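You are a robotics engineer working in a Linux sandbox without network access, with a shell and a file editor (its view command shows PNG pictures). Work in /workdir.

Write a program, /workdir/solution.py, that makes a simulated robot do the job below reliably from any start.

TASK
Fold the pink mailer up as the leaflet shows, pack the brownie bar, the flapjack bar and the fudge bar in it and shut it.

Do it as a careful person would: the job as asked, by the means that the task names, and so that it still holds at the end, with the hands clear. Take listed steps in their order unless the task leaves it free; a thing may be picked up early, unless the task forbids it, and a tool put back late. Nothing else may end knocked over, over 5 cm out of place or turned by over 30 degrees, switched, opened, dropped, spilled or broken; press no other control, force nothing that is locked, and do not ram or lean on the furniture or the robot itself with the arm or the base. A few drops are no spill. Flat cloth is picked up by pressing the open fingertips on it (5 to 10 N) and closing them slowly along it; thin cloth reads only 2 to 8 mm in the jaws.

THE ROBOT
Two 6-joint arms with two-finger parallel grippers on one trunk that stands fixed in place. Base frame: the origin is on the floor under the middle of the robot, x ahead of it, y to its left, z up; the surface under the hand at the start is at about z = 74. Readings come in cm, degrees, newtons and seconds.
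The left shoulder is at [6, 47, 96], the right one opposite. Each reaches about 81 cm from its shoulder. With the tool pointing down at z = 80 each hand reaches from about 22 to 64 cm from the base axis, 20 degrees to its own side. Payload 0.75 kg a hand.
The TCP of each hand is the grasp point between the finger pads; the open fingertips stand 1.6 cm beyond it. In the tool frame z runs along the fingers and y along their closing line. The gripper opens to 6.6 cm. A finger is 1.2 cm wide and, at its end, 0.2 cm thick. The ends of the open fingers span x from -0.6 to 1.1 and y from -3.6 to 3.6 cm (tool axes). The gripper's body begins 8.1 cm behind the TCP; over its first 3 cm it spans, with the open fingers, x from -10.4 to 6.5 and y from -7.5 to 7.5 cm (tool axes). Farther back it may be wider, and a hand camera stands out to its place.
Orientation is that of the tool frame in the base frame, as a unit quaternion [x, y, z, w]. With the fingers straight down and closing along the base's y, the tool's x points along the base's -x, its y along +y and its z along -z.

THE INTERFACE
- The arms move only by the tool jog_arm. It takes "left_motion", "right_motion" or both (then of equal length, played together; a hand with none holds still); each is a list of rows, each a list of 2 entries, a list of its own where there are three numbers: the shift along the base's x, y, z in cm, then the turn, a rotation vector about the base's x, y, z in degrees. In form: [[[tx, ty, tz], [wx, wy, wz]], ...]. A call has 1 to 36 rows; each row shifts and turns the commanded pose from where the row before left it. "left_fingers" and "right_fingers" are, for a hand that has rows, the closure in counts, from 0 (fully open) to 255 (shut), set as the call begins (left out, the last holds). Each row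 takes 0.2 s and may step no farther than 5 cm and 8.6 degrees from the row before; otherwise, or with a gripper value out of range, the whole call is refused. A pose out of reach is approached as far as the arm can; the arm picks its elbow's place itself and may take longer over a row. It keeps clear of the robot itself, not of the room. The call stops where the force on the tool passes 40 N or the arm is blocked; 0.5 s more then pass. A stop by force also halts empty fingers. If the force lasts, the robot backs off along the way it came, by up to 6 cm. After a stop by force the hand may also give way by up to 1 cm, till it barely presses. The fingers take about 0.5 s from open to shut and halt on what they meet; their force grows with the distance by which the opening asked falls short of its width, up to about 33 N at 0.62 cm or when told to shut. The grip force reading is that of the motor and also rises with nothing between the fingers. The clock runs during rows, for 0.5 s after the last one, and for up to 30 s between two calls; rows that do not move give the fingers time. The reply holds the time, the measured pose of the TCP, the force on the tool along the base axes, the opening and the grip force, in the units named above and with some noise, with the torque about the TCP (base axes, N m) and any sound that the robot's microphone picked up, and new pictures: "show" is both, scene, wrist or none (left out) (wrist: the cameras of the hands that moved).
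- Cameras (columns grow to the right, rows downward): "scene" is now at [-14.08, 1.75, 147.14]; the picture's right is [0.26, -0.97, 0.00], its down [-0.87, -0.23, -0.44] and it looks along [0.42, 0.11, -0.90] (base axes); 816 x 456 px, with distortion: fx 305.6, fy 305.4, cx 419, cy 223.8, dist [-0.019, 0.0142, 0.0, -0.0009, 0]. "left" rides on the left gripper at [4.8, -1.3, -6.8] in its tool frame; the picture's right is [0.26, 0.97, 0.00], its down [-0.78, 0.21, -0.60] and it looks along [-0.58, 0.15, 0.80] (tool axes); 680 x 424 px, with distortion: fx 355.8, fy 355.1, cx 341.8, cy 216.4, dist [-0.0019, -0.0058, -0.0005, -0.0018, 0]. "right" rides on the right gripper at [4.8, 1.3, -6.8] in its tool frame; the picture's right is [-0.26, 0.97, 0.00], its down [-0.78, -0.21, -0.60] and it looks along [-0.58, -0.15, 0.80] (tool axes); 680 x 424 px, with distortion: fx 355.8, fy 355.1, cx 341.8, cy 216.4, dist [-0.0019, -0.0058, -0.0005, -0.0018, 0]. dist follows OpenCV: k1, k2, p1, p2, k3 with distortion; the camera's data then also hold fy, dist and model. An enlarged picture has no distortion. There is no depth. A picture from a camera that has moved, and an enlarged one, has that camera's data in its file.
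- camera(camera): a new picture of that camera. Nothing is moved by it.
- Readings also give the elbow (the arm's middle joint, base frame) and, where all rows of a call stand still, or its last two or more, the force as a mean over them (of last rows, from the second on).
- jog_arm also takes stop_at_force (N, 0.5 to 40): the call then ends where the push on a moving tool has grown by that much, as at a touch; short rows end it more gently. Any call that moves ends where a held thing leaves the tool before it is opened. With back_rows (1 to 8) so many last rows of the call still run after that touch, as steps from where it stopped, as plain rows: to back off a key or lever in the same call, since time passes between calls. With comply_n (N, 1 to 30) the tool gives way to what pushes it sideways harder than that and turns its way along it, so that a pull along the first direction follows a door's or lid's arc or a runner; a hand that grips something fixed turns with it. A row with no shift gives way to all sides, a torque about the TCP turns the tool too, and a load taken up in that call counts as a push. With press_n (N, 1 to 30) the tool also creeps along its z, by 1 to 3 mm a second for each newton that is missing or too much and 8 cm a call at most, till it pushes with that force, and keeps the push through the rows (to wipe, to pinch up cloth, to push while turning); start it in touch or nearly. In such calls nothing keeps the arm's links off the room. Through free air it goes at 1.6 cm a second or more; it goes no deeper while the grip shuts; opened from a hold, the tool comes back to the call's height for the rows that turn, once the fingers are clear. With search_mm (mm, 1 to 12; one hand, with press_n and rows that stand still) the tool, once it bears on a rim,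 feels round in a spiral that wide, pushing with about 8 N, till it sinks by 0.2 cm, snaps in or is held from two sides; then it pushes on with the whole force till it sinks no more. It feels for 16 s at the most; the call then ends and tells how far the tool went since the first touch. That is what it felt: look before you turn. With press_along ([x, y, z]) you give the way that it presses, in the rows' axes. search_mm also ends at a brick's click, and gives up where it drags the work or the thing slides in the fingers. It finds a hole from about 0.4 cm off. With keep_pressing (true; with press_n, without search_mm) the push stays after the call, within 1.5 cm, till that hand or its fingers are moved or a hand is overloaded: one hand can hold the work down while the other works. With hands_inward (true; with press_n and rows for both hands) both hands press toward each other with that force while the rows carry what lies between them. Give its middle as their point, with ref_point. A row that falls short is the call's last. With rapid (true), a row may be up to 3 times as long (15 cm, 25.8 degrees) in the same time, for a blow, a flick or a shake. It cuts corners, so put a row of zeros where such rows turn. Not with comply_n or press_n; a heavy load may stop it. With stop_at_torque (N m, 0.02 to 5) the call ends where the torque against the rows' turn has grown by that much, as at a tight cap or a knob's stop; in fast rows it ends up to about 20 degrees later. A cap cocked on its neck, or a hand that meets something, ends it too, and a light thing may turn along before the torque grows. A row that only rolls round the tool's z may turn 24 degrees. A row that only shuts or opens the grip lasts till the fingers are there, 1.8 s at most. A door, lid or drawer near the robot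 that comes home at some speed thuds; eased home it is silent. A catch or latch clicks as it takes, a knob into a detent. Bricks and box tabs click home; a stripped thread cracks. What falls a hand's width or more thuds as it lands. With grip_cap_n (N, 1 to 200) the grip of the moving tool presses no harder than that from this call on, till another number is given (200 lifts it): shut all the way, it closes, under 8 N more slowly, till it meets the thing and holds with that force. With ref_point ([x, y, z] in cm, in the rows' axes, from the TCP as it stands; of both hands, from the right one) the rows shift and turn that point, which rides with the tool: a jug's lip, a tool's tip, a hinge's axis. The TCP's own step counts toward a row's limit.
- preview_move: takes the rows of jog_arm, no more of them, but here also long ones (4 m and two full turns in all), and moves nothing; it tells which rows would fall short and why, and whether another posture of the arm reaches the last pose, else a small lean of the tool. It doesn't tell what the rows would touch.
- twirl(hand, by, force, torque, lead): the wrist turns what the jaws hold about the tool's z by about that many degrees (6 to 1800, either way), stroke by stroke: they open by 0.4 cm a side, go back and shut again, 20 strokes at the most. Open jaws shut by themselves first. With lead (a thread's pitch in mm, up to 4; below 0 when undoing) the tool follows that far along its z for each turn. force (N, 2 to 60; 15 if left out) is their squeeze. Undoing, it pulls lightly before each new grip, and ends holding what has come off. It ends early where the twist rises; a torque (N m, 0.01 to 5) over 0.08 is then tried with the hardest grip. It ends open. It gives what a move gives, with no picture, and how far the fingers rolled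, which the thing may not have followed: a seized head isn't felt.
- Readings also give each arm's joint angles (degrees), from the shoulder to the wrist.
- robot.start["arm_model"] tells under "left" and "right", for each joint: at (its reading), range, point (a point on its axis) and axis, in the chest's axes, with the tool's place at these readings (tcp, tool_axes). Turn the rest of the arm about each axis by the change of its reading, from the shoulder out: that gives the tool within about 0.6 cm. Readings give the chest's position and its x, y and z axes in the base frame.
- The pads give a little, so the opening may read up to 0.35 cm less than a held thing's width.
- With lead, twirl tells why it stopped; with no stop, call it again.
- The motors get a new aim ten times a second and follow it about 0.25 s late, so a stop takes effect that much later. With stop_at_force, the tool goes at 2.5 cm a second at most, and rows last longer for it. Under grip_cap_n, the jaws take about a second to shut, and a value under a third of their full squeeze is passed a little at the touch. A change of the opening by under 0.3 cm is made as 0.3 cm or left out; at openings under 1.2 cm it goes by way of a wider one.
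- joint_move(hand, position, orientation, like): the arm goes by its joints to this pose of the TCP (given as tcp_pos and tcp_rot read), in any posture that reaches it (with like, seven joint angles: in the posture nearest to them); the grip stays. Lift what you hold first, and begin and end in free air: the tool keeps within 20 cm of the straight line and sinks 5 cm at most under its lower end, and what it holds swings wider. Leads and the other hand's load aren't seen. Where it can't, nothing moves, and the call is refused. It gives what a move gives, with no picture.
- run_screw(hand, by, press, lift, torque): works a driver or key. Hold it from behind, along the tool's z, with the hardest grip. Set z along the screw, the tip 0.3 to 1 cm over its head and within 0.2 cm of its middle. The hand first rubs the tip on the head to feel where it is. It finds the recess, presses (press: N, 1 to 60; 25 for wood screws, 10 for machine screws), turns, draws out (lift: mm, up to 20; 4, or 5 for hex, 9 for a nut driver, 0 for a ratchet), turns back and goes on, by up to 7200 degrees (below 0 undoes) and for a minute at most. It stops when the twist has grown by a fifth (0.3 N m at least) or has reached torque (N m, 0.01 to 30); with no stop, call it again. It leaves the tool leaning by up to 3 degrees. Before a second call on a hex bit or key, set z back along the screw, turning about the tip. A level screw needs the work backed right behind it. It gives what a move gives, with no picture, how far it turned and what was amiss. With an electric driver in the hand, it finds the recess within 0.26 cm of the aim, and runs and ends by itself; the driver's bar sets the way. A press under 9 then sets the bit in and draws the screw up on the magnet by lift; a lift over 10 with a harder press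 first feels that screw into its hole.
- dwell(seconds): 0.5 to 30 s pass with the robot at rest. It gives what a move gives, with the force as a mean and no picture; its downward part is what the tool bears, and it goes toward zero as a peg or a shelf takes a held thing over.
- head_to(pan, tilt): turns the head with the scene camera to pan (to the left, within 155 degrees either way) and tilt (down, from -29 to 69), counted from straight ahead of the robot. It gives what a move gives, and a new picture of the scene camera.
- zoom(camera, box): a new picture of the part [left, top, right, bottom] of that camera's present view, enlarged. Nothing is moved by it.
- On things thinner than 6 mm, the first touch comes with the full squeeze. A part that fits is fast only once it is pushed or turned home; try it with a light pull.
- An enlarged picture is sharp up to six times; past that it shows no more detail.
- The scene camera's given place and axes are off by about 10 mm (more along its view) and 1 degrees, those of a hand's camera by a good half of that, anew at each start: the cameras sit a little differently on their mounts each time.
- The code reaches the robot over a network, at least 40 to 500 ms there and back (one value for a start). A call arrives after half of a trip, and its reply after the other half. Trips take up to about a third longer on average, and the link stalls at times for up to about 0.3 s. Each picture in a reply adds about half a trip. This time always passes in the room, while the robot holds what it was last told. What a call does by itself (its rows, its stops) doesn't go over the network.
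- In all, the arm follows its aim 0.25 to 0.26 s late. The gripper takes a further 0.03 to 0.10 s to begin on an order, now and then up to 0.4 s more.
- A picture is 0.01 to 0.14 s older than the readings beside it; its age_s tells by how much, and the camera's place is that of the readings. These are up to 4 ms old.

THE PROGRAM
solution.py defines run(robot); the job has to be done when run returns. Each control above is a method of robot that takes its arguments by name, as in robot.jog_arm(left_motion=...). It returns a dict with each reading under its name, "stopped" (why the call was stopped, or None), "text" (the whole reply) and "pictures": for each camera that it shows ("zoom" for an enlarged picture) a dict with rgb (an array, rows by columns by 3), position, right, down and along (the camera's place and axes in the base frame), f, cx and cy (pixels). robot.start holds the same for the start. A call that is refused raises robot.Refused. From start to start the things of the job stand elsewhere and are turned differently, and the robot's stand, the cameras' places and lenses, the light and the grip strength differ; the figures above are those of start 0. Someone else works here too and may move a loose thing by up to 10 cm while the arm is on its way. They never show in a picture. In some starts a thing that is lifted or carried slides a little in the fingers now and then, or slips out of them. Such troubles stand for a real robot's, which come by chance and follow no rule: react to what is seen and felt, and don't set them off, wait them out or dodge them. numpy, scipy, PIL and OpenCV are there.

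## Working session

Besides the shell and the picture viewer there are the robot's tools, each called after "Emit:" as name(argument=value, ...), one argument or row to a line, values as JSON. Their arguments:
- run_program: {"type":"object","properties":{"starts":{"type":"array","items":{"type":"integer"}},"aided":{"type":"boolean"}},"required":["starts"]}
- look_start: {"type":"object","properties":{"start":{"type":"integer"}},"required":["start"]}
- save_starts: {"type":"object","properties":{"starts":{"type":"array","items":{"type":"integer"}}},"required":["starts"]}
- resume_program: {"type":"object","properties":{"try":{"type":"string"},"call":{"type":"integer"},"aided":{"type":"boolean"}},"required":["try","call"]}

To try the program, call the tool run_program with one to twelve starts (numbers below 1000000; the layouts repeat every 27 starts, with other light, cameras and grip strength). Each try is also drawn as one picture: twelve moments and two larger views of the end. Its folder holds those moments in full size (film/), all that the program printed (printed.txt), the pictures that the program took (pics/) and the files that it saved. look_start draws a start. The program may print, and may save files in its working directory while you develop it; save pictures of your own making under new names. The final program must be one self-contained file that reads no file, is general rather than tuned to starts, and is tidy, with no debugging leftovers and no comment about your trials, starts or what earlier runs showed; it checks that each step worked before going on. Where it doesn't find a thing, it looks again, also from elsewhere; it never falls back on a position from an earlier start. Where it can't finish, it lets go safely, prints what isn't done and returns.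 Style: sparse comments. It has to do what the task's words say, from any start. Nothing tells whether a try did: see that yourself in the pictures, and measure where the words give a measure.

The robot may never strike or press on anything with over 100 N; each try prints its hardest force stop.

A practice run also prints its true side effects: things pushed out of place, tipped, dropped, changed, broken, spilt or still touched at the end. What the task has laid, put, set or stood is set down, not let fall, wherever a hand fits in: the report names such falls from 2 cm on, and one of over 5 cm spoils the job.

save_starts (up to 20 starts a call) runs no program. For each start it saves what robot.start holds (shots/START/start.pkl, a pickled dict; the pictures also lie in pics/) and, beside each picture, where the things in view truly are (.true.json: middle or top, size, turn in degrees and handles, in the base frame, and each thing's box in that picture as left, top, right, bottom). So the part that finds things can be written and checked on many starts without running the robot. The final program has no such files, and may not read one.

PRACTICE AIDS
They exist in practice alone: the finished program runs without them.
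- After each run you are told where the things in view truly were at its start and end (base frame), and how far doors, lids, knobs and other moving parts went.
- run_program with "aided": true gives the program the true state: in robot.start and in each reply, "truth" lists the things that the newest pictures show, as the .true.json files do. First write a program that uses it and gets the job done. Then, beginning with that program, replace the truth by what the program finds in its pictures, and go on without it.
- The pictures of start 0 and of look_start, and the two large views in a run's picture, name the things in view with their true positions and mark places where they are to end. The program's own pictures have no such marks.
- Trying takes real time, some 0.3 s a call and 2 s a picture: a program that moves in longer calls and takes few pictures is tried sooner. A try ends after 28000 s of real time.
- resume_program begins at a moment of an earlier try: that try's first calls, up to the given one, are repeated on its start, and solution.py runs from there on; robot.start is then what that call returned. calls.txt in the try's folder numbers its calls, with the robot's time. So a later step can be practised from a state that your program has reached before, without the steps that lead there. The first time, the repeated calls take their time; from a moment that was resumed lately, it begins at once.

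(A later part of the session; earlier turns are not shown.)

```bash
cd /workdir; cat dev/debug.py dev/e.py dev/build.sh; cat dev/sw.py; cat dev/ed.py; cat dev/d.py
```

```text
# ======================= debugging =======================
import builtins, pickle, os, time
np.set_printoptions(precision=2, suppress=True, linewidth=200)
_log = None
def print(*a):
    global _log
    if _log is None: _log = open('log.txt', 'w')
    builtins.print(*a, file=_log, flush=True)
SHORT={'front wall':'F','back wall':'B','lid':'Lid','tuck flap':'T','left front ear':'lfe','right front ear':'rfe','left back ear':'lbe','right back ear':'rbe','left outer wall':'lo','left wall top':'lt','left inner wall':'li','right outer wall':'ro','right wall top':'rt','right inner wall':'ri','left lid wing':'lw','right lid wing':'rw'}
LONG={'front wall':'front','back wall':'back','lid':'lid','tuck flap':'tuck'}
for _s in SIDE:
    LONG.update({f'{_s} front ear':f'{_s} front ear',f'{_s} back ear':f'{_s} back ear',f'{_s} outer wall':f'{_s} outer',f'{_s} wall top':f'{_s} top',f'{_s} inner wall':f'{_s} inner',f'{_s} lid wing':f'{_s} wing'})
DBG=dict(n=0,truth={},time=0,pic=0,quiet=False)
def truth_line(T):
    m=T.get('pink mailer')
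    return (f"[{m['centre']} {wrap(m['yaw']+90):.0f} t{m['tilt']}] " if m else '')+' '.join(f"{v}={T['pink mailer '+k]['now']:.{int(abs(T['pink mailer '+k]['now'])<10)}f}" for k,v in SHORT.items() if 'pink mailer '+k in T and abs(T['pink mailer '+k]['now'])>=0.3)
def true_mailer():
    T=DBG['truth']; m=T['pink mailer']
    return Mailer(*m['centre'][:2],wrap(m['yaw']+90),{v:T['pink mailer '+k]['now'] for k,v in LONG.items() if 'pink mailer '+k in T})
_call=Rig.call
def _dbg_call(self,name,**k):
    r=_call(self,name,**k); DBG['n']+=1; DBG['time']=r.get('time',DBG['time'])
    s=f"#{DBG['n']} t{DBG['time']:.0f} {name[:4]}"
    M=getattr(self,'mailer',None)
    for h,a in self.arms.items():
        if h+'_motion' in k or k.get('hand')==h:
            p=a.pose.at; e=p-a.goal.at
            if M: p=M.from_base(p); e=e@M.axes
            s+=f" | {h[0]} {p} e{e} F{(a.force@M.axes if M else a.force).round(0)} w{a.width:.2f}/{a.squeeze:.0f}"
        elif name in('jog_arm','dwell') and a.push.any(): s+=f" ({h[0]} F{np.linalg.norm(a.force):.0f})"
    if r.get('stopped'): s+=' STOP '+r['stopped'][:90]
    for key in r:
        if 'out of reach' in key: s+=' !!'+key[:30]+str(r[key])[:80]
        if 'sound' in key or 'heard' in key: s+=f' {key}:{r[key]}'
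    import re
    for m in re.findall(r'[^\n]*(?:lick|thud|crack|sound)[^\n]*',r.get('text','')): s+=' HEARD '+m[:100]
    if r.get('pictures') and r.get('truth'):
        T={t['name']:t for t in r['truth']}; DBG['truth'].update(T); s+='\n      ## '+truth_line(T)
    if r.get('stopped') or not DBG['quiet'] and name!='joint_move': print(s)
    return r
Rig.call=_dbg_call
def checkpoint(rig,name):
    robot=rig.robot; rig.robot=None
    pickle.dump((rig,dict(DBG)),open(f'ck_{name}.pkl','wb')); rig.robot=robot
    print(f'=== checkpoint {name} at call',DBG['n'])
def restore(robot,path):
    rig,d=pickle.load(open(path,'rb')); DBG.update(d); rig.robot=robot
    for a in rig.arms.values(): a.__dict__.setdefault('push',np.zeros(3))
    return rig
import sys as _sys, types as _types
_m=_sys.modules['sol_dbg']=_types.ModuleType('sol_dbg')
for _k,_v in list(globals().items()):
    if isinstance(_v,type) and _v.__module__==__name__: _v.__module__='sol_dbg'; setattr(_m,_k,_v)
def draw(picture,lens,mailer,name):
    im=np.ascontiguousarray(picture.rgb).copy()
    for o in mailer.outlines().values():
        for a,b in zip(o,np.roll(o,-1,0)):
            P=a+(b-a)*np.linspace(0,1,12)[:,None]; P=P[lens.depth(P)>2]
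            if len(P)>1: cv2.polylines(im,[np.round(lens.project(P)*8).astype(np.int32)],False,(0,255,0),1,cv2.LINE_AA,3)
    cv2.imwrite(f"{DBG['n']:03d}_{name}.png",im[...,::-1])
def snap(rig,centre=(0,0,3),w=70,name='z'):
    """scene zoom round a point of the mailer frame"""
    if 'scene' not in DBG: DBG['scene']=Lens.of(rig.call('camera',camera='scene')['pictures']['scene'])
    c=DBG['scene'].project(rig.mailer.to_base(centre))[0]
    return rig.call('zoom',camera='scene',box=[int(c[0]-w),int(c[1]-w*.62),int(c[0]+w),int(c[1]+w*.62)])

# ---- clearance warnings for every motion, by the believed mailer
def _loft(secs,d):
    P=[]
    for a,b in zip(secs,secs[1:]):
        a,b=np.array(a,float),np.array(b,float)
        for t in np.linspace(0,1,int(abs(a[0]-b[0])/d)+2):
            z,x0,x1,y0,y1=a+(b-a)*t
            xs=np.linspace(x0,x1,int(abs(x1-x0)/d)+2); ys=np.linspace(y0,y1,int(abs(y1-y0)/d)+2)
            P+=[(x,y,z) for x in xs for y in (y0,y1)]+[(x,y,z) for y in ys for x in (x0,x1)]
    return np.array(P)
_F=_loft([(1.6,-.25,.75,0,.16),(-4,-2.2,2.45,.48,2.5),(-5.2,-2.7,2.8,.58,2.55),(-7.3,-2.5,2.5,.65,2.6)],1.0)
_B={'rail':_loft([(-7.3,-2.5,2,-7.5,7.5),(-10,-2.5,2,-7.5,7.5)],1.4),'d405':_loft([(-9,-10.4,-6,-2.1,2.1),(-13.5,-10.4,-2.5,-2.1,2.1)],1.4),
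 'cam':_loft([(-7.5,3.5,6.5,-2.9,2.9),(-9.7,2,6.5,-2.9,2.9)],1.4),'body':_loft([(-10,-3,3,-3.5,3.5),(-23,-3,3,-3.5,3.5)],1.8)}
def _cloud(arm,q,w,fingers):
    p,R=arm.pose_at(q); parts=dict(_B)
    if fingers: parts['fing']=np.r_[_F+[0,w/2,0],_F*[1,-1,1]-[0,w/2,0]]
    C={k:(v-TIP)@R.T+p for k,v in parts.items()}
    pts=forward(arm.hand,q+arm.errors[:6])[2]; d=unit(pts[4]-pts[2]); a=unit(np.cross(d,UP)); b=np.cross(d,a)
    C['fore']=np.array([pts[2]+d*t+3*(a*cosd(k)+b*sind(k)) for t in range(0,31,3) for k in range(0,360,45)])
    return C
def _pd(P,R,t,outline):
    q=(P-t)@R; q=q[np.abs(q[:,2])<2]
    if not len(q): return 9
    a=np.array(outline,float); b=np.roll(a,-1,0); ab=b-a
    u=np.clip(((q[:,None,:2]-a)*ab).sum(2)/(ab*ab).sum(1),0,1)
    d=np.linalg.norm(q[:,None,:2]-(a+u[...,None]*ab),axis=2).min(1)
    cr=((a[:,1]>q[:,None,1])!=(b[:,1]>q[:,None,1]))&(q[:,None,0]<ab[:,0]*(q[:,None,1]-a[:,1])/(ab[:,1]+1e-12)+a[:,0])
    d[cr.sum(1)%2==1]=0
    return np.hypot(d,q[:,2]).min()
def check_motion(rig,arm,Q,fingers,lim=1.0):
    from scipy.spatial import cKDTree
    other=[a for a in rig.arms.values() if a is not arm][0]
    tree=cKDTree(np.concatenate(list(_cloud(other,other.wanted,other.width,True).values())))
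    fr={n:f for n,f in rig.mailer.frames().items() if f[0][2,2]<0.9999}; out={}
    for q in Q:
        for k,P in _cloud(arm,q,arm.width,fingers).items():
            d={'table':P[:,2].min()-TABLE,'plate':np.hypot(np.maximum(P[:,0]-17.3,0),np.maximum(P[:,2]-83.3,0)).min()-1,'leaf':np.linalg.norm(np.c_[0.86*np.maximum(57.5+0.6*(P[:,2]-74)-P[:,0],0),np.maximum(np.abs(P[:,1])-25,0),np.maximum(P[:,2]-101,0)],axis=1).min(),'other':tree.query(P,distance_upper_bound=4)[0].min()-1.5}
            d.update({n:_pd(P,*f,PANELS[n][3]) for n,f in fr.items()})
            for n,v in d.items(): out[k,n]=min(out.get((k,n),9),v)
    s=' '.join(f"{a}/{b.replace('right ','r.').replace('left ','l.')}={v:.1f}" for (a,b),v in sorted(out.items(),key=lambda kv:kv[1]) if v<lim)
    Q=np.array(Q)
    if np.abs(Q[:,[3,5]]).max()>171 or Q[:,4].max()>123 or Q[:,4].min()<-102: s+=f' LIMIT {Q[:,3:].min(0).round()} {Q[:,3:].max(0).round()}'
    if Q[:,1].max()>66: s+=f' Q2={Q[:,1].max():.0f}'
    if not fingers and np.abs(Q[:,4]).min()<12: s+=' SINGULAR'
    import inspect
    if s: print('   near',arm.hand[0],'jump' if fingers else 'rows','<'.join(f.function for f in inspect.stack(0)[2:5] if f.function not in('run','steps','<module>')),f"B{rig.mailer.folds['back']:.0f}",s[:110])
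_jump=Rig.jump
def _dbg_jump(self,arm,joints):
    if DBG.get('check'): check_motion(self,arm,[arm.wanted+(joints-arm.wanted)*t for t in np.linspace(0,1,int(np.abs(joints-arm.wanted).max()/3)+2)],True)
    _jump(self,arm,joints)
Rig.jump=_dbg_jump
_row=Arm.row
def _dbg_row(self,pose):
    r=_row(self,pose); self.__dict__.setdefault('trace',[]).append(self.wanted); return r
Arm.row=_dbg_row
_move=Rig.move
def _dbg_move(self,paths,*a,**k):
    for arm in paths: arm.trace=[]
    r=_move(self,paths,*a,**k)
    if DBG.get('check'):
        for arm in paths: check_motion(self,arm,arm.trace[::2]+arm.trace[-1:],False,DBG.get("lim",0.6))
    return r
Rig.move=_dbg_move
class Dry:
    Refused=KeyError
    """a robot that does just what it is told, for checking paths offline"""
    def __init__(s,rig): s.rig=rig; s.w={h:6.6 for h in SIDE}; s.q={h:a.wanted for h,a in rig.arms.items()}
    def reply(s):
        r=dict(stopped=None,pictures={},text='')
        for h,q in s.q.items():
            p,R=forward(h,q)[:2]
            r.update({h+'_tcp_pos':p,h+'_tcp_rot':Rotation.from_matrix(R).as_quat(),h+'_joint angles':np.insert(q,2,0),h+'_grip_width':s.w[h],h+'_grip_force':5,h+'_contact_force':[0,0,0],h+'_torque':[0,0,0]})
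        return r
    def joint_move(s,hand,like,**k): s.q[hand]=np.delete(like,2); return s.reply()
    def jog_arm(s,**k):
        for h,a in s.rig.arms.items():
            if h+'_motion' in k: s.q[h]=a.wanted
            if h+'_fingers' in k: s.w[h]=6.6*(1-k[h+'_fingers']/255)
        return s.reply()
    def __getattr__(s,n): return lambda **k: s.reply()
def dry(cls,mailer):
    global print,snap
    print=builtins.print; snap=lambda *a,**k:None
    class S: start=pickle.load(open('/workdir/shots/26/start.pkl','rb'))
    g=cls(S); g.mailer=mailer; DBG.update(check=True,quiet=True)
    for a in g.arms.values(): a.wanted=np.r_[PARK,0,80,0]; a.learn_lag=lambda:None
    g.robot=Dry(g); g.survey=lambda *a,**k:[g.park(x) for x in g.arms.values()]; g.look=lambda r,m=0,folds=():g.fold({n:g.mailer.folds[n]+4*(g.mailer.folds[n]<8) for n in folds})
    return g

def survey(g,offset=(-0.6,-0.3,0.1)):
    """debug stand-in for the estimator: takes the truth, and saves the picture with it"""
    for a in g.arms.values(): g.park(a)
    if isinstance(g.robot,Dry): return
    g.call('camera',camera='scene')
    r=snap(g,(2,0,8),125); m=true_mailer()
    pickle.dump((r['pictures']['zoom'],(m.x,m.y,m.yaw,m.folds),(g.mailer.x,g.mailer.y,g.mailer.yaw,g.mailer.folds)),open(f"sv_{DBG['n']:03d}.pkl",'wb'))
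    g.mailer=m.changed(offset)

def report(g,picture,spans,good,bad):
    m=g.mailer; t=true_mailer() if 'pink mailer' in DBG['truth'] else m; sh={v:SHORT[k] for k,v in LONG.items()}
    print('   survey',vec(m.x,m.y,m.yaw),'off',t.way_to(m),(int(good),int(bad)),' '.join(f"{sh[k]}:{m.folds[k]:.0f}" for k in spans))
    pickle.dump((picture.rgb,vars(picture.lens),(t.x,t.y,t.yaw,t.folds),(m.x,m.y,m.yaw,m.folds)),open(f"sw_{DBG['n']:03d}.pkl",'wb'))

def peek(g):
    if not isinstance(g.robot,Dry) and DBG.get('peek',True): g.mailer_view()
def go_on(g,first=0,last=99):
    try:
        for k,(name,f) in list(enumerate(g.stages()))[first:last]:
            t=time.time(); c=time.process_time(); f(); print(f'=== done {name} sim {DBG["time"]:.0f} real {time.time()-t:.0f} cpu {time.process_time()-c:.0f}'); 
            if k>0: checkpoint(g,str(k+1))
        builtins.print('ALL DONE')
    except Trouble as t:
        print('Trouble FINAL',t); builtins.print('FAILED',t); g.back_off()
    g.park_both()
def run(robot):
    g=Job(robot); DBG['truth'].update({t['name']:t for t in robot.start.get('truth',[])})
    go_on(g)
#!/bin/bash
cd /workdir; cat dev/p[0-9]_*.py > dev/sol.py
if [ -n "$1" ]; then cat dev/sol.py dev/debug.py "$@" > solution.py; else cp dev/sol.py solution.py; fi
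"""sw.py out.png run/sw_N.pkl ... : draws believed (green) and true (blue) mailer, rim points that disagree (red)"""
import sys,pickle
from sol import *
def load(f):
    rgb,l,t,m=pickle.load(open(f,'rb'))
    lens=Lens(l['position'],l['axes'],l['focal'],l['centre'],l['dist'])
    p=Picture(dict(rgb=rgb,position=lens.position,right=lens.axes[:,0],down=lens.axes[:,1],along=lens.axes[:,2],f=lens.focal[0],fy=lens.focal[1],cx=lens.centre[0],cy=lens.centre[1],dist=lens.dist))
    return p,Mailer(*t),Mailer(*m)
def overlay(p,m):
    im=p.rgb.copy()
    for o in m.outlines().values(): cv2.polylines(im,[np.round(p.lens.project(o)*8).astype(np.int32)],True,(0,255,0),1,cv2.LINE_AA,3)
    _,px,n,sc=open_rim(p,p.lens,m); st=n*np.maximum(0.25*sc,3)[:,None]
    for a,b,c in zip(px,px-st,px+st):
        pi,wi,po,wo=[sample(i,q[None])[0]>.5 for q in (b,c) for i in (p.pink,p.wood)]
        col=(0,0,255) if pi and wo else (255,0,0) if wi and wo else (255,255,0) if pi and po else (0,0,0)
        cv2.circle(im,tuple(a.round().astype(int).tolist()),2,col,-1)
    return im
if __name__=='__main__':
    ims=[overlay(*load(f)[::2]) for f in sys.argv[1:]]
    h=max(i.shape[0] for i in ims); w=max(i.shape[1] for i in ims); ims=[cv2.copyMakeBorder(i,0,h-i.shape[0],0,w-i.shape[1],0) for i in ims]
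    ims+=[ims[0]*0]*(len(ims)%2 if len(ims)>1 else 0)
    cv2.imwrite('/tmp/m.png',(np.vstack([np.hstack(ims[k:k+2]) for k in range(0,len(ims),2)]))[...,::-1])
def sub(p,*pairs):
    p='/workdir/dev/'+p if '/' not in p else p
    s=open(p).read()
    for a,b in zip(pairs[::2],pairs[1::2]):
        assert s.count(a)==1,(p,a,s.count(a))
        s=s.replace(a,b)
    open(p,'w').write(s)
import json
def dry_job(s,first=0,last=99):
    T={}
    for cam in ('left','right','scene'):
        d=json.load(open(f'/workdir/shots/{s}/pics/000_{cam}.true.json')); d=d if isinstance(d,list) else d['things']
        T.update({t['name']:t for t in d})
    m=T['pink mailer']; g=dry(Job,Mailer(*m['centre'][:2],wrap(m['yaw']+90))); DBG['lim']=0.5
    B={b:vec(*T[b+' bar']['centre'][:2],T[b+' bar']['yaw']) for b in BARS}
    global find_bar,print
    print=lambda *a:None if str(a[0]).startswith(('   bar','===')) else builtins.print(s,*a)
    def fb(p,n,*a): g.cur=n; return B[n]
    find_bar=fb; find_bar.score=1
    g.sight=lambda a,r:None; g.slide_in_hand=lambda *a:np.zeros(3); g.overview=lambda:g.park_both(); g.check_place=lambda:None
    _lay=g.lay_bar
    def lay(arm,name,path):
        _lay(arm,name,path); p=path[-1]; B[name]=vec(*p.at[:2],np.degrees(np.arctan2(-p.axes[0,1],p.axes[1,1])))
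    g.lay_bar=lay
    def cal(st,r):
        try: Bench.calibrate(g,st,r)
        except KeyError: pass
        g.views=[1]; g.lays=g.lays+[1]; g.park_both()
    g.calibrate=cal; g.find_mounts=lambda p:None; g.find_mailer=g.park_both; g.robot.start={'pictures':0}
    _j=g.robot.jog_arm
    def j(**k):
        for h in SIDE:
            if k.get(h+'_fingers')==255 and k.get('grip_cap_n') in(4.5,12,14,20) and not(k['grip_cap_n']==12 and g.mailer.folds['left outer']<5): k[h+'_fingers']=closure(BARS[g.cur][1] if k['grip_cap_n']<5 else 0.6); g.clicks=2
        return _j(**k)
    g.robot.jog_arm=j
    go_on(g,first,last); return g,B
```

```bash
cd /workdir; cat dev/lg.sh dev/tr.sh; ls runs | grep 065; awk '/checkpoint gl/,/done the right side/' runs/065_start0/log.txt | cut -c1-220 | head -150
```

```text
#!/bin/bash
# compact log of the last run (or of the run matching $2): last $1 lines; $3 = grep filter
d=$(ls -d /workdir/runs/*${2}* | tail -1); echo $d
python3 - "$d" "${1:-40}" "${3:-.}" <<'P'
import sys,re
t=open(sys.argv[1]+'/log.txt').read()
t=re.sub(r'\n +## ',' ## ',t); t=re.sub(r' +',' ',t); t=t.replace('[ ','[').replace(' ]',']').replace('jog_ | ','').replace(', 74.1]',']').replace('np.float64','')
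t=re.sub(r'#\d+ t\d+ came.*\n','',t); t=re.sub(r' t\d+ ',' ',t); t=t.replace('. ',' ').replace('.]',']')
t=re.sub(r' \w+=-?[0-2]\.\d\b','',t); t=re.sub(r' arm \[[^\]]*\]','',t); t=t.replace(' {}','').replace(' t0]',']')
L=[l for l in t.split('\n') if l and 'near l rows' not in l and 'near r rows' not in l and re.search(sys.argv[3],l)]
if sys.argv[3]!='.': L=[re.sub(r' [lr] \[.*##',' ##',l) if '##' in l and 'STOP' not in l and '!!' not in l else l for l in L]
print('\n'.join(l[:200] for l in L[-int(sys.argv[2]):]))
P
#!/bin/bash
# troubles of a batch
for d in /workdir/runs/$1_*; do echo "-- $(basename $d) $(grep '=== done' $d/log.txt | tail -1 | cut -c10-70)"; awk '/^#/{n=$1} /Trouble/{print n, $0}' $d/log.txt | sed 's/(the readings.*//; s/the force on the tool passed its limit//' | cut -c1-110 | uniq -f1 -c | head -${2:-8}; done
065_start0
065_start12
065_start13
065_start16
065_start19
065_start22
065_start24
065_start5
065_start6
065_start8
=== checkpoint gl at call 302
#305 t696 jog_ | l [-3.48 16.47  5.11] e[-0.18  0.02 -0.23] F[-5.  2.  4.] w4.60/0 | r [-1.42 -5.05  2.52] e[-0.22 -0.05  0.02] F[-8. -9.  4.] w0.00/26
#306 t699 jog_ | r [-1.25 -4.88  0.17] e[-0.05  0.12  0.07] F[-7. -8. 23.] w0.00/26
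#307 t701 jog_ | l [-3.32  8.54  6.24] e[-0.02  0.18 -0.12] F[-1.  2. -6.] w4.60/0 (r F25)
#308 t704 jog_ | l [-2.47  7.63  5.01] e[-0.17  0.11  0.04] F[-8. 10.  3.] w4.64/1 (r F24)
#309 t704 zoom
      ## [[41.6, 0.3, 74.1] -1 t0] F=88 B=85 lfe=94 rfe=91 lbe=100 rbe=90 lo=90 lt=79 li=22 rt=0.4
#310 t706 jog_ | l [-1.72  7.92  3.75] e[0.08 0.14 0.27] F[-6.  9.  4.] w3.68/1 (r F25)
#311 t706 zoom
      ## [[41.6, 0.3, 74.1] -1 t0] F=89 B=86 lfe=97 rfe=91 lbe=94 rbe=90 lo=90 lt=88 li=42 rt=0.4
#312 t708 jog_ | l [-1.64  8.24  1.6 ] e[0.16 0.02 0.4 ] F[-5.  7.  3.] w2.76/2 (r F23)
#313 t708 zoom
      ## [[41.7, 0.2, 74.1] -1 t0] F=89 B=86 lfe=92 rfe=91 lbe=91 rbe=90 lo=90 lt=102 li=55 rt=0.4
#314 t711 jog_ | l [-2.08  9.21  2.86] e[-0.28 -0.86  0.16] F[  6. -12.  -7.] w2.24/1 (r F23)
#315 t711 zoom
      ## [[41.7, 0.2, 74.1] -1 t0] F=89 B=86 lfe=90 rfe=91 lbe=90 rbe=90 lo=89 lt=94 li=72 rt=0.4
#316 t714 jog_ | r [-5.43 -6.26 11.18] e[ 0.02  0.34 -0.2 ] F[ 9.  9. -3.] w0.00/26
#318 t718 jog_ | l [-1.69  9.3   2.79] e[0.11 0.03 0.39] F[-1.  1. -0.] w0.60/7 STOP stopped in row 4 (left hand): the held thing left the tool; the commanded pose is now the 
#320 t720 jog_ | l [-1.8   9.36  2.57] e[ 0.   -0.11  0.1 ] F[ 2. -1.  2.] w1.00/0
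#321 t721 jog_ | l [-1.92  9.23  2.51] e[-0.12 -0.04  0.11] F[-5. 10.  3.] w1.00/0
#322 t721 zoom
      ## [[42.1, 0.3, 74.1] -1 t0] F=88 B=85 Lid=0.6 lfe=90 rfe=73 lbe=90 rbe=90 lo=90 lt=74 li=104 lw=-1.8
#323 t723 jog_ | l [-1.9   9.18  2.54] e[-0.1  -0.19  0.14] F[-1.  1. -0.] w0.56/15
#324 t723 zoom
      ## [[42.1, 0.1, 74.1] -1 t0] F=88 B=85 Lid=0.6 lfe=90 rfe=73 lbe=90 rbe=90 lo=90 lt=74 li=107 lw=-1.8
#325 t724 jog_ | l [-1.83  9.04  2.48] e[-0.03 -0.33  0.58] F[-4.  4. 16.] w0.56/15
#326 t726 jog_ | l [-1.81  9.05  2.4 ] e[-0.01 -0.32  0.5 ] F[-5.  5. 19.] w0.56/14 heard:click, click HEARD heard: click, click
#327 t727 jog_ | l [-1.87  8.98  2.44] e[-0.06 -0.07  0.04] F[ 3. -3. -5.] w0.56/15
#328 t728 jog_ | l [-1.91  9.37  2.38] e[-0.11 -0.   -0.02] F[ 3. -7. -6.] w1.56/0
#329 t730 jog_ | l [-1.91  8.51  3.18] e[-0.11 -0.11  0.18] F[-5.  7.  1.] w6.60/0
#330 t731 jog_ | l [-4.68  8.36 11.63] e[-0.1  -0.26  0.07] F[  6. -10.  -3.] w6.60/0
#332 t733 zoom
      ## [[42.1, -0.1, 74.1] -1 t0] Lid=0.6 rfe=73 rbe=90 lo=90 lt=88 rt=0.4 ri=0.3 lw=-1.8 rw=-0.4
   survey [42.59  0.02 -1.29] off [ 0.49  0.12 -0.29] (224, 31) lo:89 lt:90 li:105 B:87 F:88
=== done the left side wall sim 733 real 215 cpu 5
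=== checkpoint 5 at call 332
#335 t741 jog_ | l [-4.35  9.2   8.54] e[ 0.02 -0.13  0.19] F[-6.  8.  3.] w3.00/0
#336 t742 jog_ | l [-2.49  9.27  4.39] e[-0.09 -0.06  0.09] F[-5.  6.  3.] w3.00/0
#337 t744 jog_ | l [-2.25  9.17  4.3 ] e[ 0.15 -0.16 -0.  ] F[-4.  5.  2.] w0.56/20
#338 t746 jog_ | l [-4.12  9.62  4.29] e[ 0.09 -0.1  -0.01] F[ 6. -7. -5.] w0.56/20
#339 t747 jog_ | l [-2.4   9.27  4.27] e[ 0.   -0.06 -0.03] F[ 5. -8. -5.] w2.96/0
#340 t749 jog_ | l [-5.93  9.26 11.46] e[-0.02 -0.07 -0.03] F[ 6. -9. -3.] w2.96/0
#342 t750 zoom
      ## [[40.4, 0.3, 74.1] 0 t0] Lid=0.6 rfe=73 rbe=90 rt=0.4 ri=0.3 lw=-1.8 rw=-0.4
   survey [40.93  0.46 -0.54] off [ 0.53  0.16 -0.54] (210, 39) B:87
#345 t759 jog_ | r [ -1.33 -19.41   6.05] e[0.17 0.19 0.12] F[-1.  0.  4.] w6.60/0
      ## [[40.4, 0.3, 74.1] 0 t0] F=88 B=87 Lid=0.6 rfe=73 rbe=90 lt=88 rt=0.4 ri=0.3 rw=-0.4
   look [-0.03 -0.16 -0.24] (27, 0) {'right inner': 0.6} [40.9   0.3  -0.79]
#346 t760 jog_ | r [ -1.4  -19.43   1.77] e[0.1  0.17 0.04] F[2. 1. 4.] w6.60/0
      ## [[40.4, 0.3, 74.1] 0 t0] F=88 B=87 Lid=0.6 rfe=73 rbe=90 li=92 rt=0.4 ri=0.3 rw=-0.4
   look [-0.04  0.01  0.18] (32, 1) {} [40.85  0.3  -0.61]
#347 t762 jog_ | r [ -1.44 -19.5    0.76] e[0.06 0.1  0.04] F[2. 2. 4.] w6.60/0
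#348 t764 jog_ | r [ -1.48 -19.55  -0.03] e[0.02 0.05 0.05] F[ 0.  0. 22.] w6.56/0
#349 t770 jog_ | r [ -1.48 -19.53  -0.03] e[0.02 0.07 0.05] F[-1.  0. 23.] w6.44/5
#350 t774 jog_ | r [ -1.46 -19.16   1.67] e[ 0.04 -0.05  0.11] F[-4. -6. 14.] w5.96/6
#351 t777 jog_ | r [ -1.49 -19.67   5.85] e[ 0.01 -0.07 -0.08] F[1. 1. 4.] w6.56/0
      ## [[40.5, 0.3, 74.1] -1 t0] F=88 B=87 Lid=0.5 rfe=77 rbe=90 lt=88 rt=-1.1 ri=6.5 rw=-0.4
   look [-0.02 -0.02  0.05] (23, 0) {'right inner': 6.0} [40.83  0.29 -0.55]
#352 t778 jog_ | r [ -1.53 -19.5    1.75] e[-0.03  0.05  0.04] F[2. 3. 4.] w6.56/0
      ## [[40.5, 0.3, 74.1] -1 t0] F=88 B=87 Lid=0.5 rfe=77 rbe=90 li=92 rt=-1.1 ri=6.5 rw=-0.4
   look [ 0.04  0.03 -0.03] (30, 0) {} [40.87  0.32 -0.58]
#353 t780 jog_ | r [ -1.72 -19.65   0.48] e[-0.22 -0.1  -0.23] F[-6. -3.  2.] w6.56/0
#354 t782 jog_ | r [ -1.66 -19.65  -0.03] e[-0.16 -0.1   0.06] F[-5. -3. 25.] w6.52/0
#355 t788 jog_ | r [ -1.65 -19.61  -0.03] e[-0.15 -0.06  0.06] F[-6. -4. 26.] w6.40/6
#356 t791 jog_ | r [ -1.66 -19.05   1.67] e[-0.16 -0.    0.12] F[-7. -7. 15.] w6.20/8
#357 t794 jog_ | r [ -1.39 -19.44   5.85] e[ 0.11  0.1  -0.06] F[2. 2. 2.] w6.60/0
      ## [[40.6, 0.4, 74.1] -1 t0] F=88 B=87 Lid=0.5 rfe=79 rbe=90 lt=88 rt=-0.3 ri=9.2 rw=-0.4
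   look [ 0.1   0.1  -0.14] (24, 0) {'right inner': 8.8} [40.97  0.42 -0.72]
#363 t808 jog_ | l [-1.05  5.1   2.48] e[ 0.15  0.1  -0.02] F[-7.  7.  4.] w0.00/26 | r [ -3.52 -22.6    4.94] e[-0.22  0.03 -0.15] F[-6. -3.  5.] w6.60/0
      ## [[40.6, 0.4, 74.1] -1 t0] F=88 B=87 Lid=0.5 lfe=90 lbe=90 lo=90 lt=88 li=92 rt=-0.3 ri=9.2 lw=-1.8
   look [ 0.05 -0.08  0.05] (48, 0) {'right inner': 9.1} [41.02  0.34 -0.67]
#364 t811 jog_ | l [-0.95  4.81  0.18] e[ 0.25 -0.19  0.08] F[-2.  3. 21.] w0.00/26
#365 t817 jog_ (l F22) | r [-3.39 -7.72 10.86] e[-0.09 -0.1  -0.05] F[-7. -8.  2.] w6.60/0
#366 t820 jog_ (l F22) | r [-3.09 -4.82  8.89] e[0.21 0.13 0.26] F[-4. -4.  7.] w6.60/0
#367 t823 jog_ (l F23) | r [ -3.13 -15.95  15.05] e[0.17 0.26 0.18] F[ 8.  5. -5.] w6.60/0
#368 t825 jog_ (l F22) | r [ -4.37 -21.33  17.93] e[-0.23 -0.08 -0.09] F[ 5.  2. -4.] w6.60/0
#369 t828 jog_ | l [-5.46  6.38 11.26] e[-0.   -0.14 -0.12] F[  7. -10.  -2.] w0.00/26
#372 t831 zoom
      ## [[40.6, 0.4, 74.1] -1 t0] Lid=0.5 lfe=90 lbe=90 lo=90 lt=88 li=92 rt=34 ri=13 lw=-1.8 rw=-0.4
   survey [41.07  0.66 -0.85] off [0.47 0.26 0.15] (207, 37) B:87 ro:42 rt:40 ri:15
=== checkpoint gr at call 372
#375 t838 jog_ | l [-1.27  4.95  2.44] e[-0.07 -0.05 -0.06] F[-8.  8.  3.] w0.00/26 | r [ -3.48 -16.62   5.16] e[-0.18 -0.17 -0.18] F[-6. -3.  6.] w4.60/0
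#376 t840 jog_ | l [-1.11  4.78  0.15] e[ 0.09 -0.22  0.05] F[ 3. -4. 21.] w0.00/26
#377 t843 jog_ (l F20) | r [-3.57 -8.55  6.02] e[-0.27 -0.19 -0.34] F[-1. -4. -6.] w4.60/1
#378 t846 jog_ (l F21) | r [-2.55 -7.61  5.13] e[-0.25 -0.09  0.16] F[ -9. -10.   3.] w4.64/1
#379 t846 zoom
      ## [[40.6, 0.4, 74.1] -1 t0] F=87 lfe=90 rfe=97 lbe=90 rbe=99 lo=90 lt=88 li=92 ro=91 rt=74 ri=26
#380 t847 jog_ (l F21) | r [-1.66 -7.96  3.93] e[ 0.14 -0.18  0.45] F[ -7. -11.   4.] w3.64/2
#381 t847 zoom
      ## [[40.6, 0.5, 74.1] 0 t0] F=87 lfe=90 rfe=97 lbe=90 rbe=98 lo=90 lt=88 li=92 ro=91 rt=80 ri=48
#382 t849 jog_ (l F21) | r [-1.48 -8.23  1.85] e[ 0.32 -0.01  0.65] F[ -5. -10.   4.] w2.80/1
#383 t849 zoom
      ## [[40.6, 0.5, 74.1] 0 t0] F=87 lfe=90 rfe=92 lbe=90 rbe=92 lo=90 lt=88 li=92 ro=90 rt=103 ri=52
#384 t852 jog_ (l F20) | r [-1.92 -9.06  3.01] e[-0.12  1.01  0.31] F[ 6. 15. -7.] w2.04/2
#385 t852 zoom
      ## [[40.7, 0.6, 74.1] 0 t0] F=87 lfe=90 rfe=90 lbe=90 rbe=90 lo=90 lt=88 li=92 ro=89 rt=100 ri=64
#386 t855 jog_ | l [-6.19  5.39 10.14] e[-0.73 -1.11 -1.24] F[ 15. -27. -16.] w0.00/26
#387 t856 join | l [-6.36  5.98 11.31] e[-0.91 -0.53 -0.07] F[-6.  7. -1.] w0.00/0 STOP stopped (left hand): the force on the tool passed its limit at 40 N (the readings are from
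#388 t858 jog_ | r [-4.3  -4.15  5.78] e[-2.5   5.12  3.38] F[ -4. -11.   4.] w0.88/1 heard:click, click HEARD heard: click, click
#389 t858 zoom
      ## [[38.4, 6.3, 74.1] 10 t0] F=89 lfe=90 rfe=90 rbe=90 lt=87 li=92 ro=90 rt=89 ri=90 rw=-0.4
#390 t860 jog_ | r [-4.36 -4.12  5.69] e[-2.56  5.25  3.29] F[-1. -2.  2.] w0.60/16
#391 t860 zoom
      ## [[39.6, 6.4, 74.8] 3 t4] F=89 Lid=-1.0 lfe=90 rfe=90 rbe=90 lt=87 li=92 ro=90 rt=90 ri=90 rw=-0.4
#392 t861 jog_ | r [-6.16 -0.49  7.38] e[-1.8   3.63  1.69] F[ -2. -13. -10.] w0.60/16
#393 t862 jog_ | r [-4.04 -4.37  5.65] e[-2.24  5.    3.25] F[2. 2. 2.] w1.60/0
#394 t864 jog_ | r [-4.5  -3.57  6.02] e[-2.7   5.05  3.02] F[ -5. -10.   2.] w6.60/0
#395 t865 jog_ | r [-7.39 -3.74 14.03] e[-2.81  4.88  2.47] F[ 1. -0. -6.] w6.60/0
#397 t867 zoom
      ## [[37.8, 10.8, 74.1] 6 t0] F=89 B=89 Lid=-0.3 rfe=90 rbe=90 lt=87 ro=90 rt=90 ri=90 rw=-0.4
   survey [38.75  6.82  9.6 ] off [ 0.95 -3.98  3.6 ] (35, 187) B:7 ro:95 rt:97 ri:93
#398 t870 head
      ## [[37.8, 10.8, 74.1] 6 t0] F=89 B=89 Lid=-0.3 rfe=90 rbe=90 lt=87 ro=90 rt=90 ri=90 rw=-0.4
#399 t870 zoom
      ## [[37.8, 10.8, 74.1] 6 t0] F=89 B=89 Lid=-0.3 rfe=90 rbe=90 lt=87 ro=90 rt=90 ri=90 rw=-0.4
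   survey [38.29 10.98  5.97] off [ 0.49  0.18 -0.03] (203, 4) B:89 ro:89 rt:99 ri:90
=== done the right side wall sim 870 real 249 cpu 8
```

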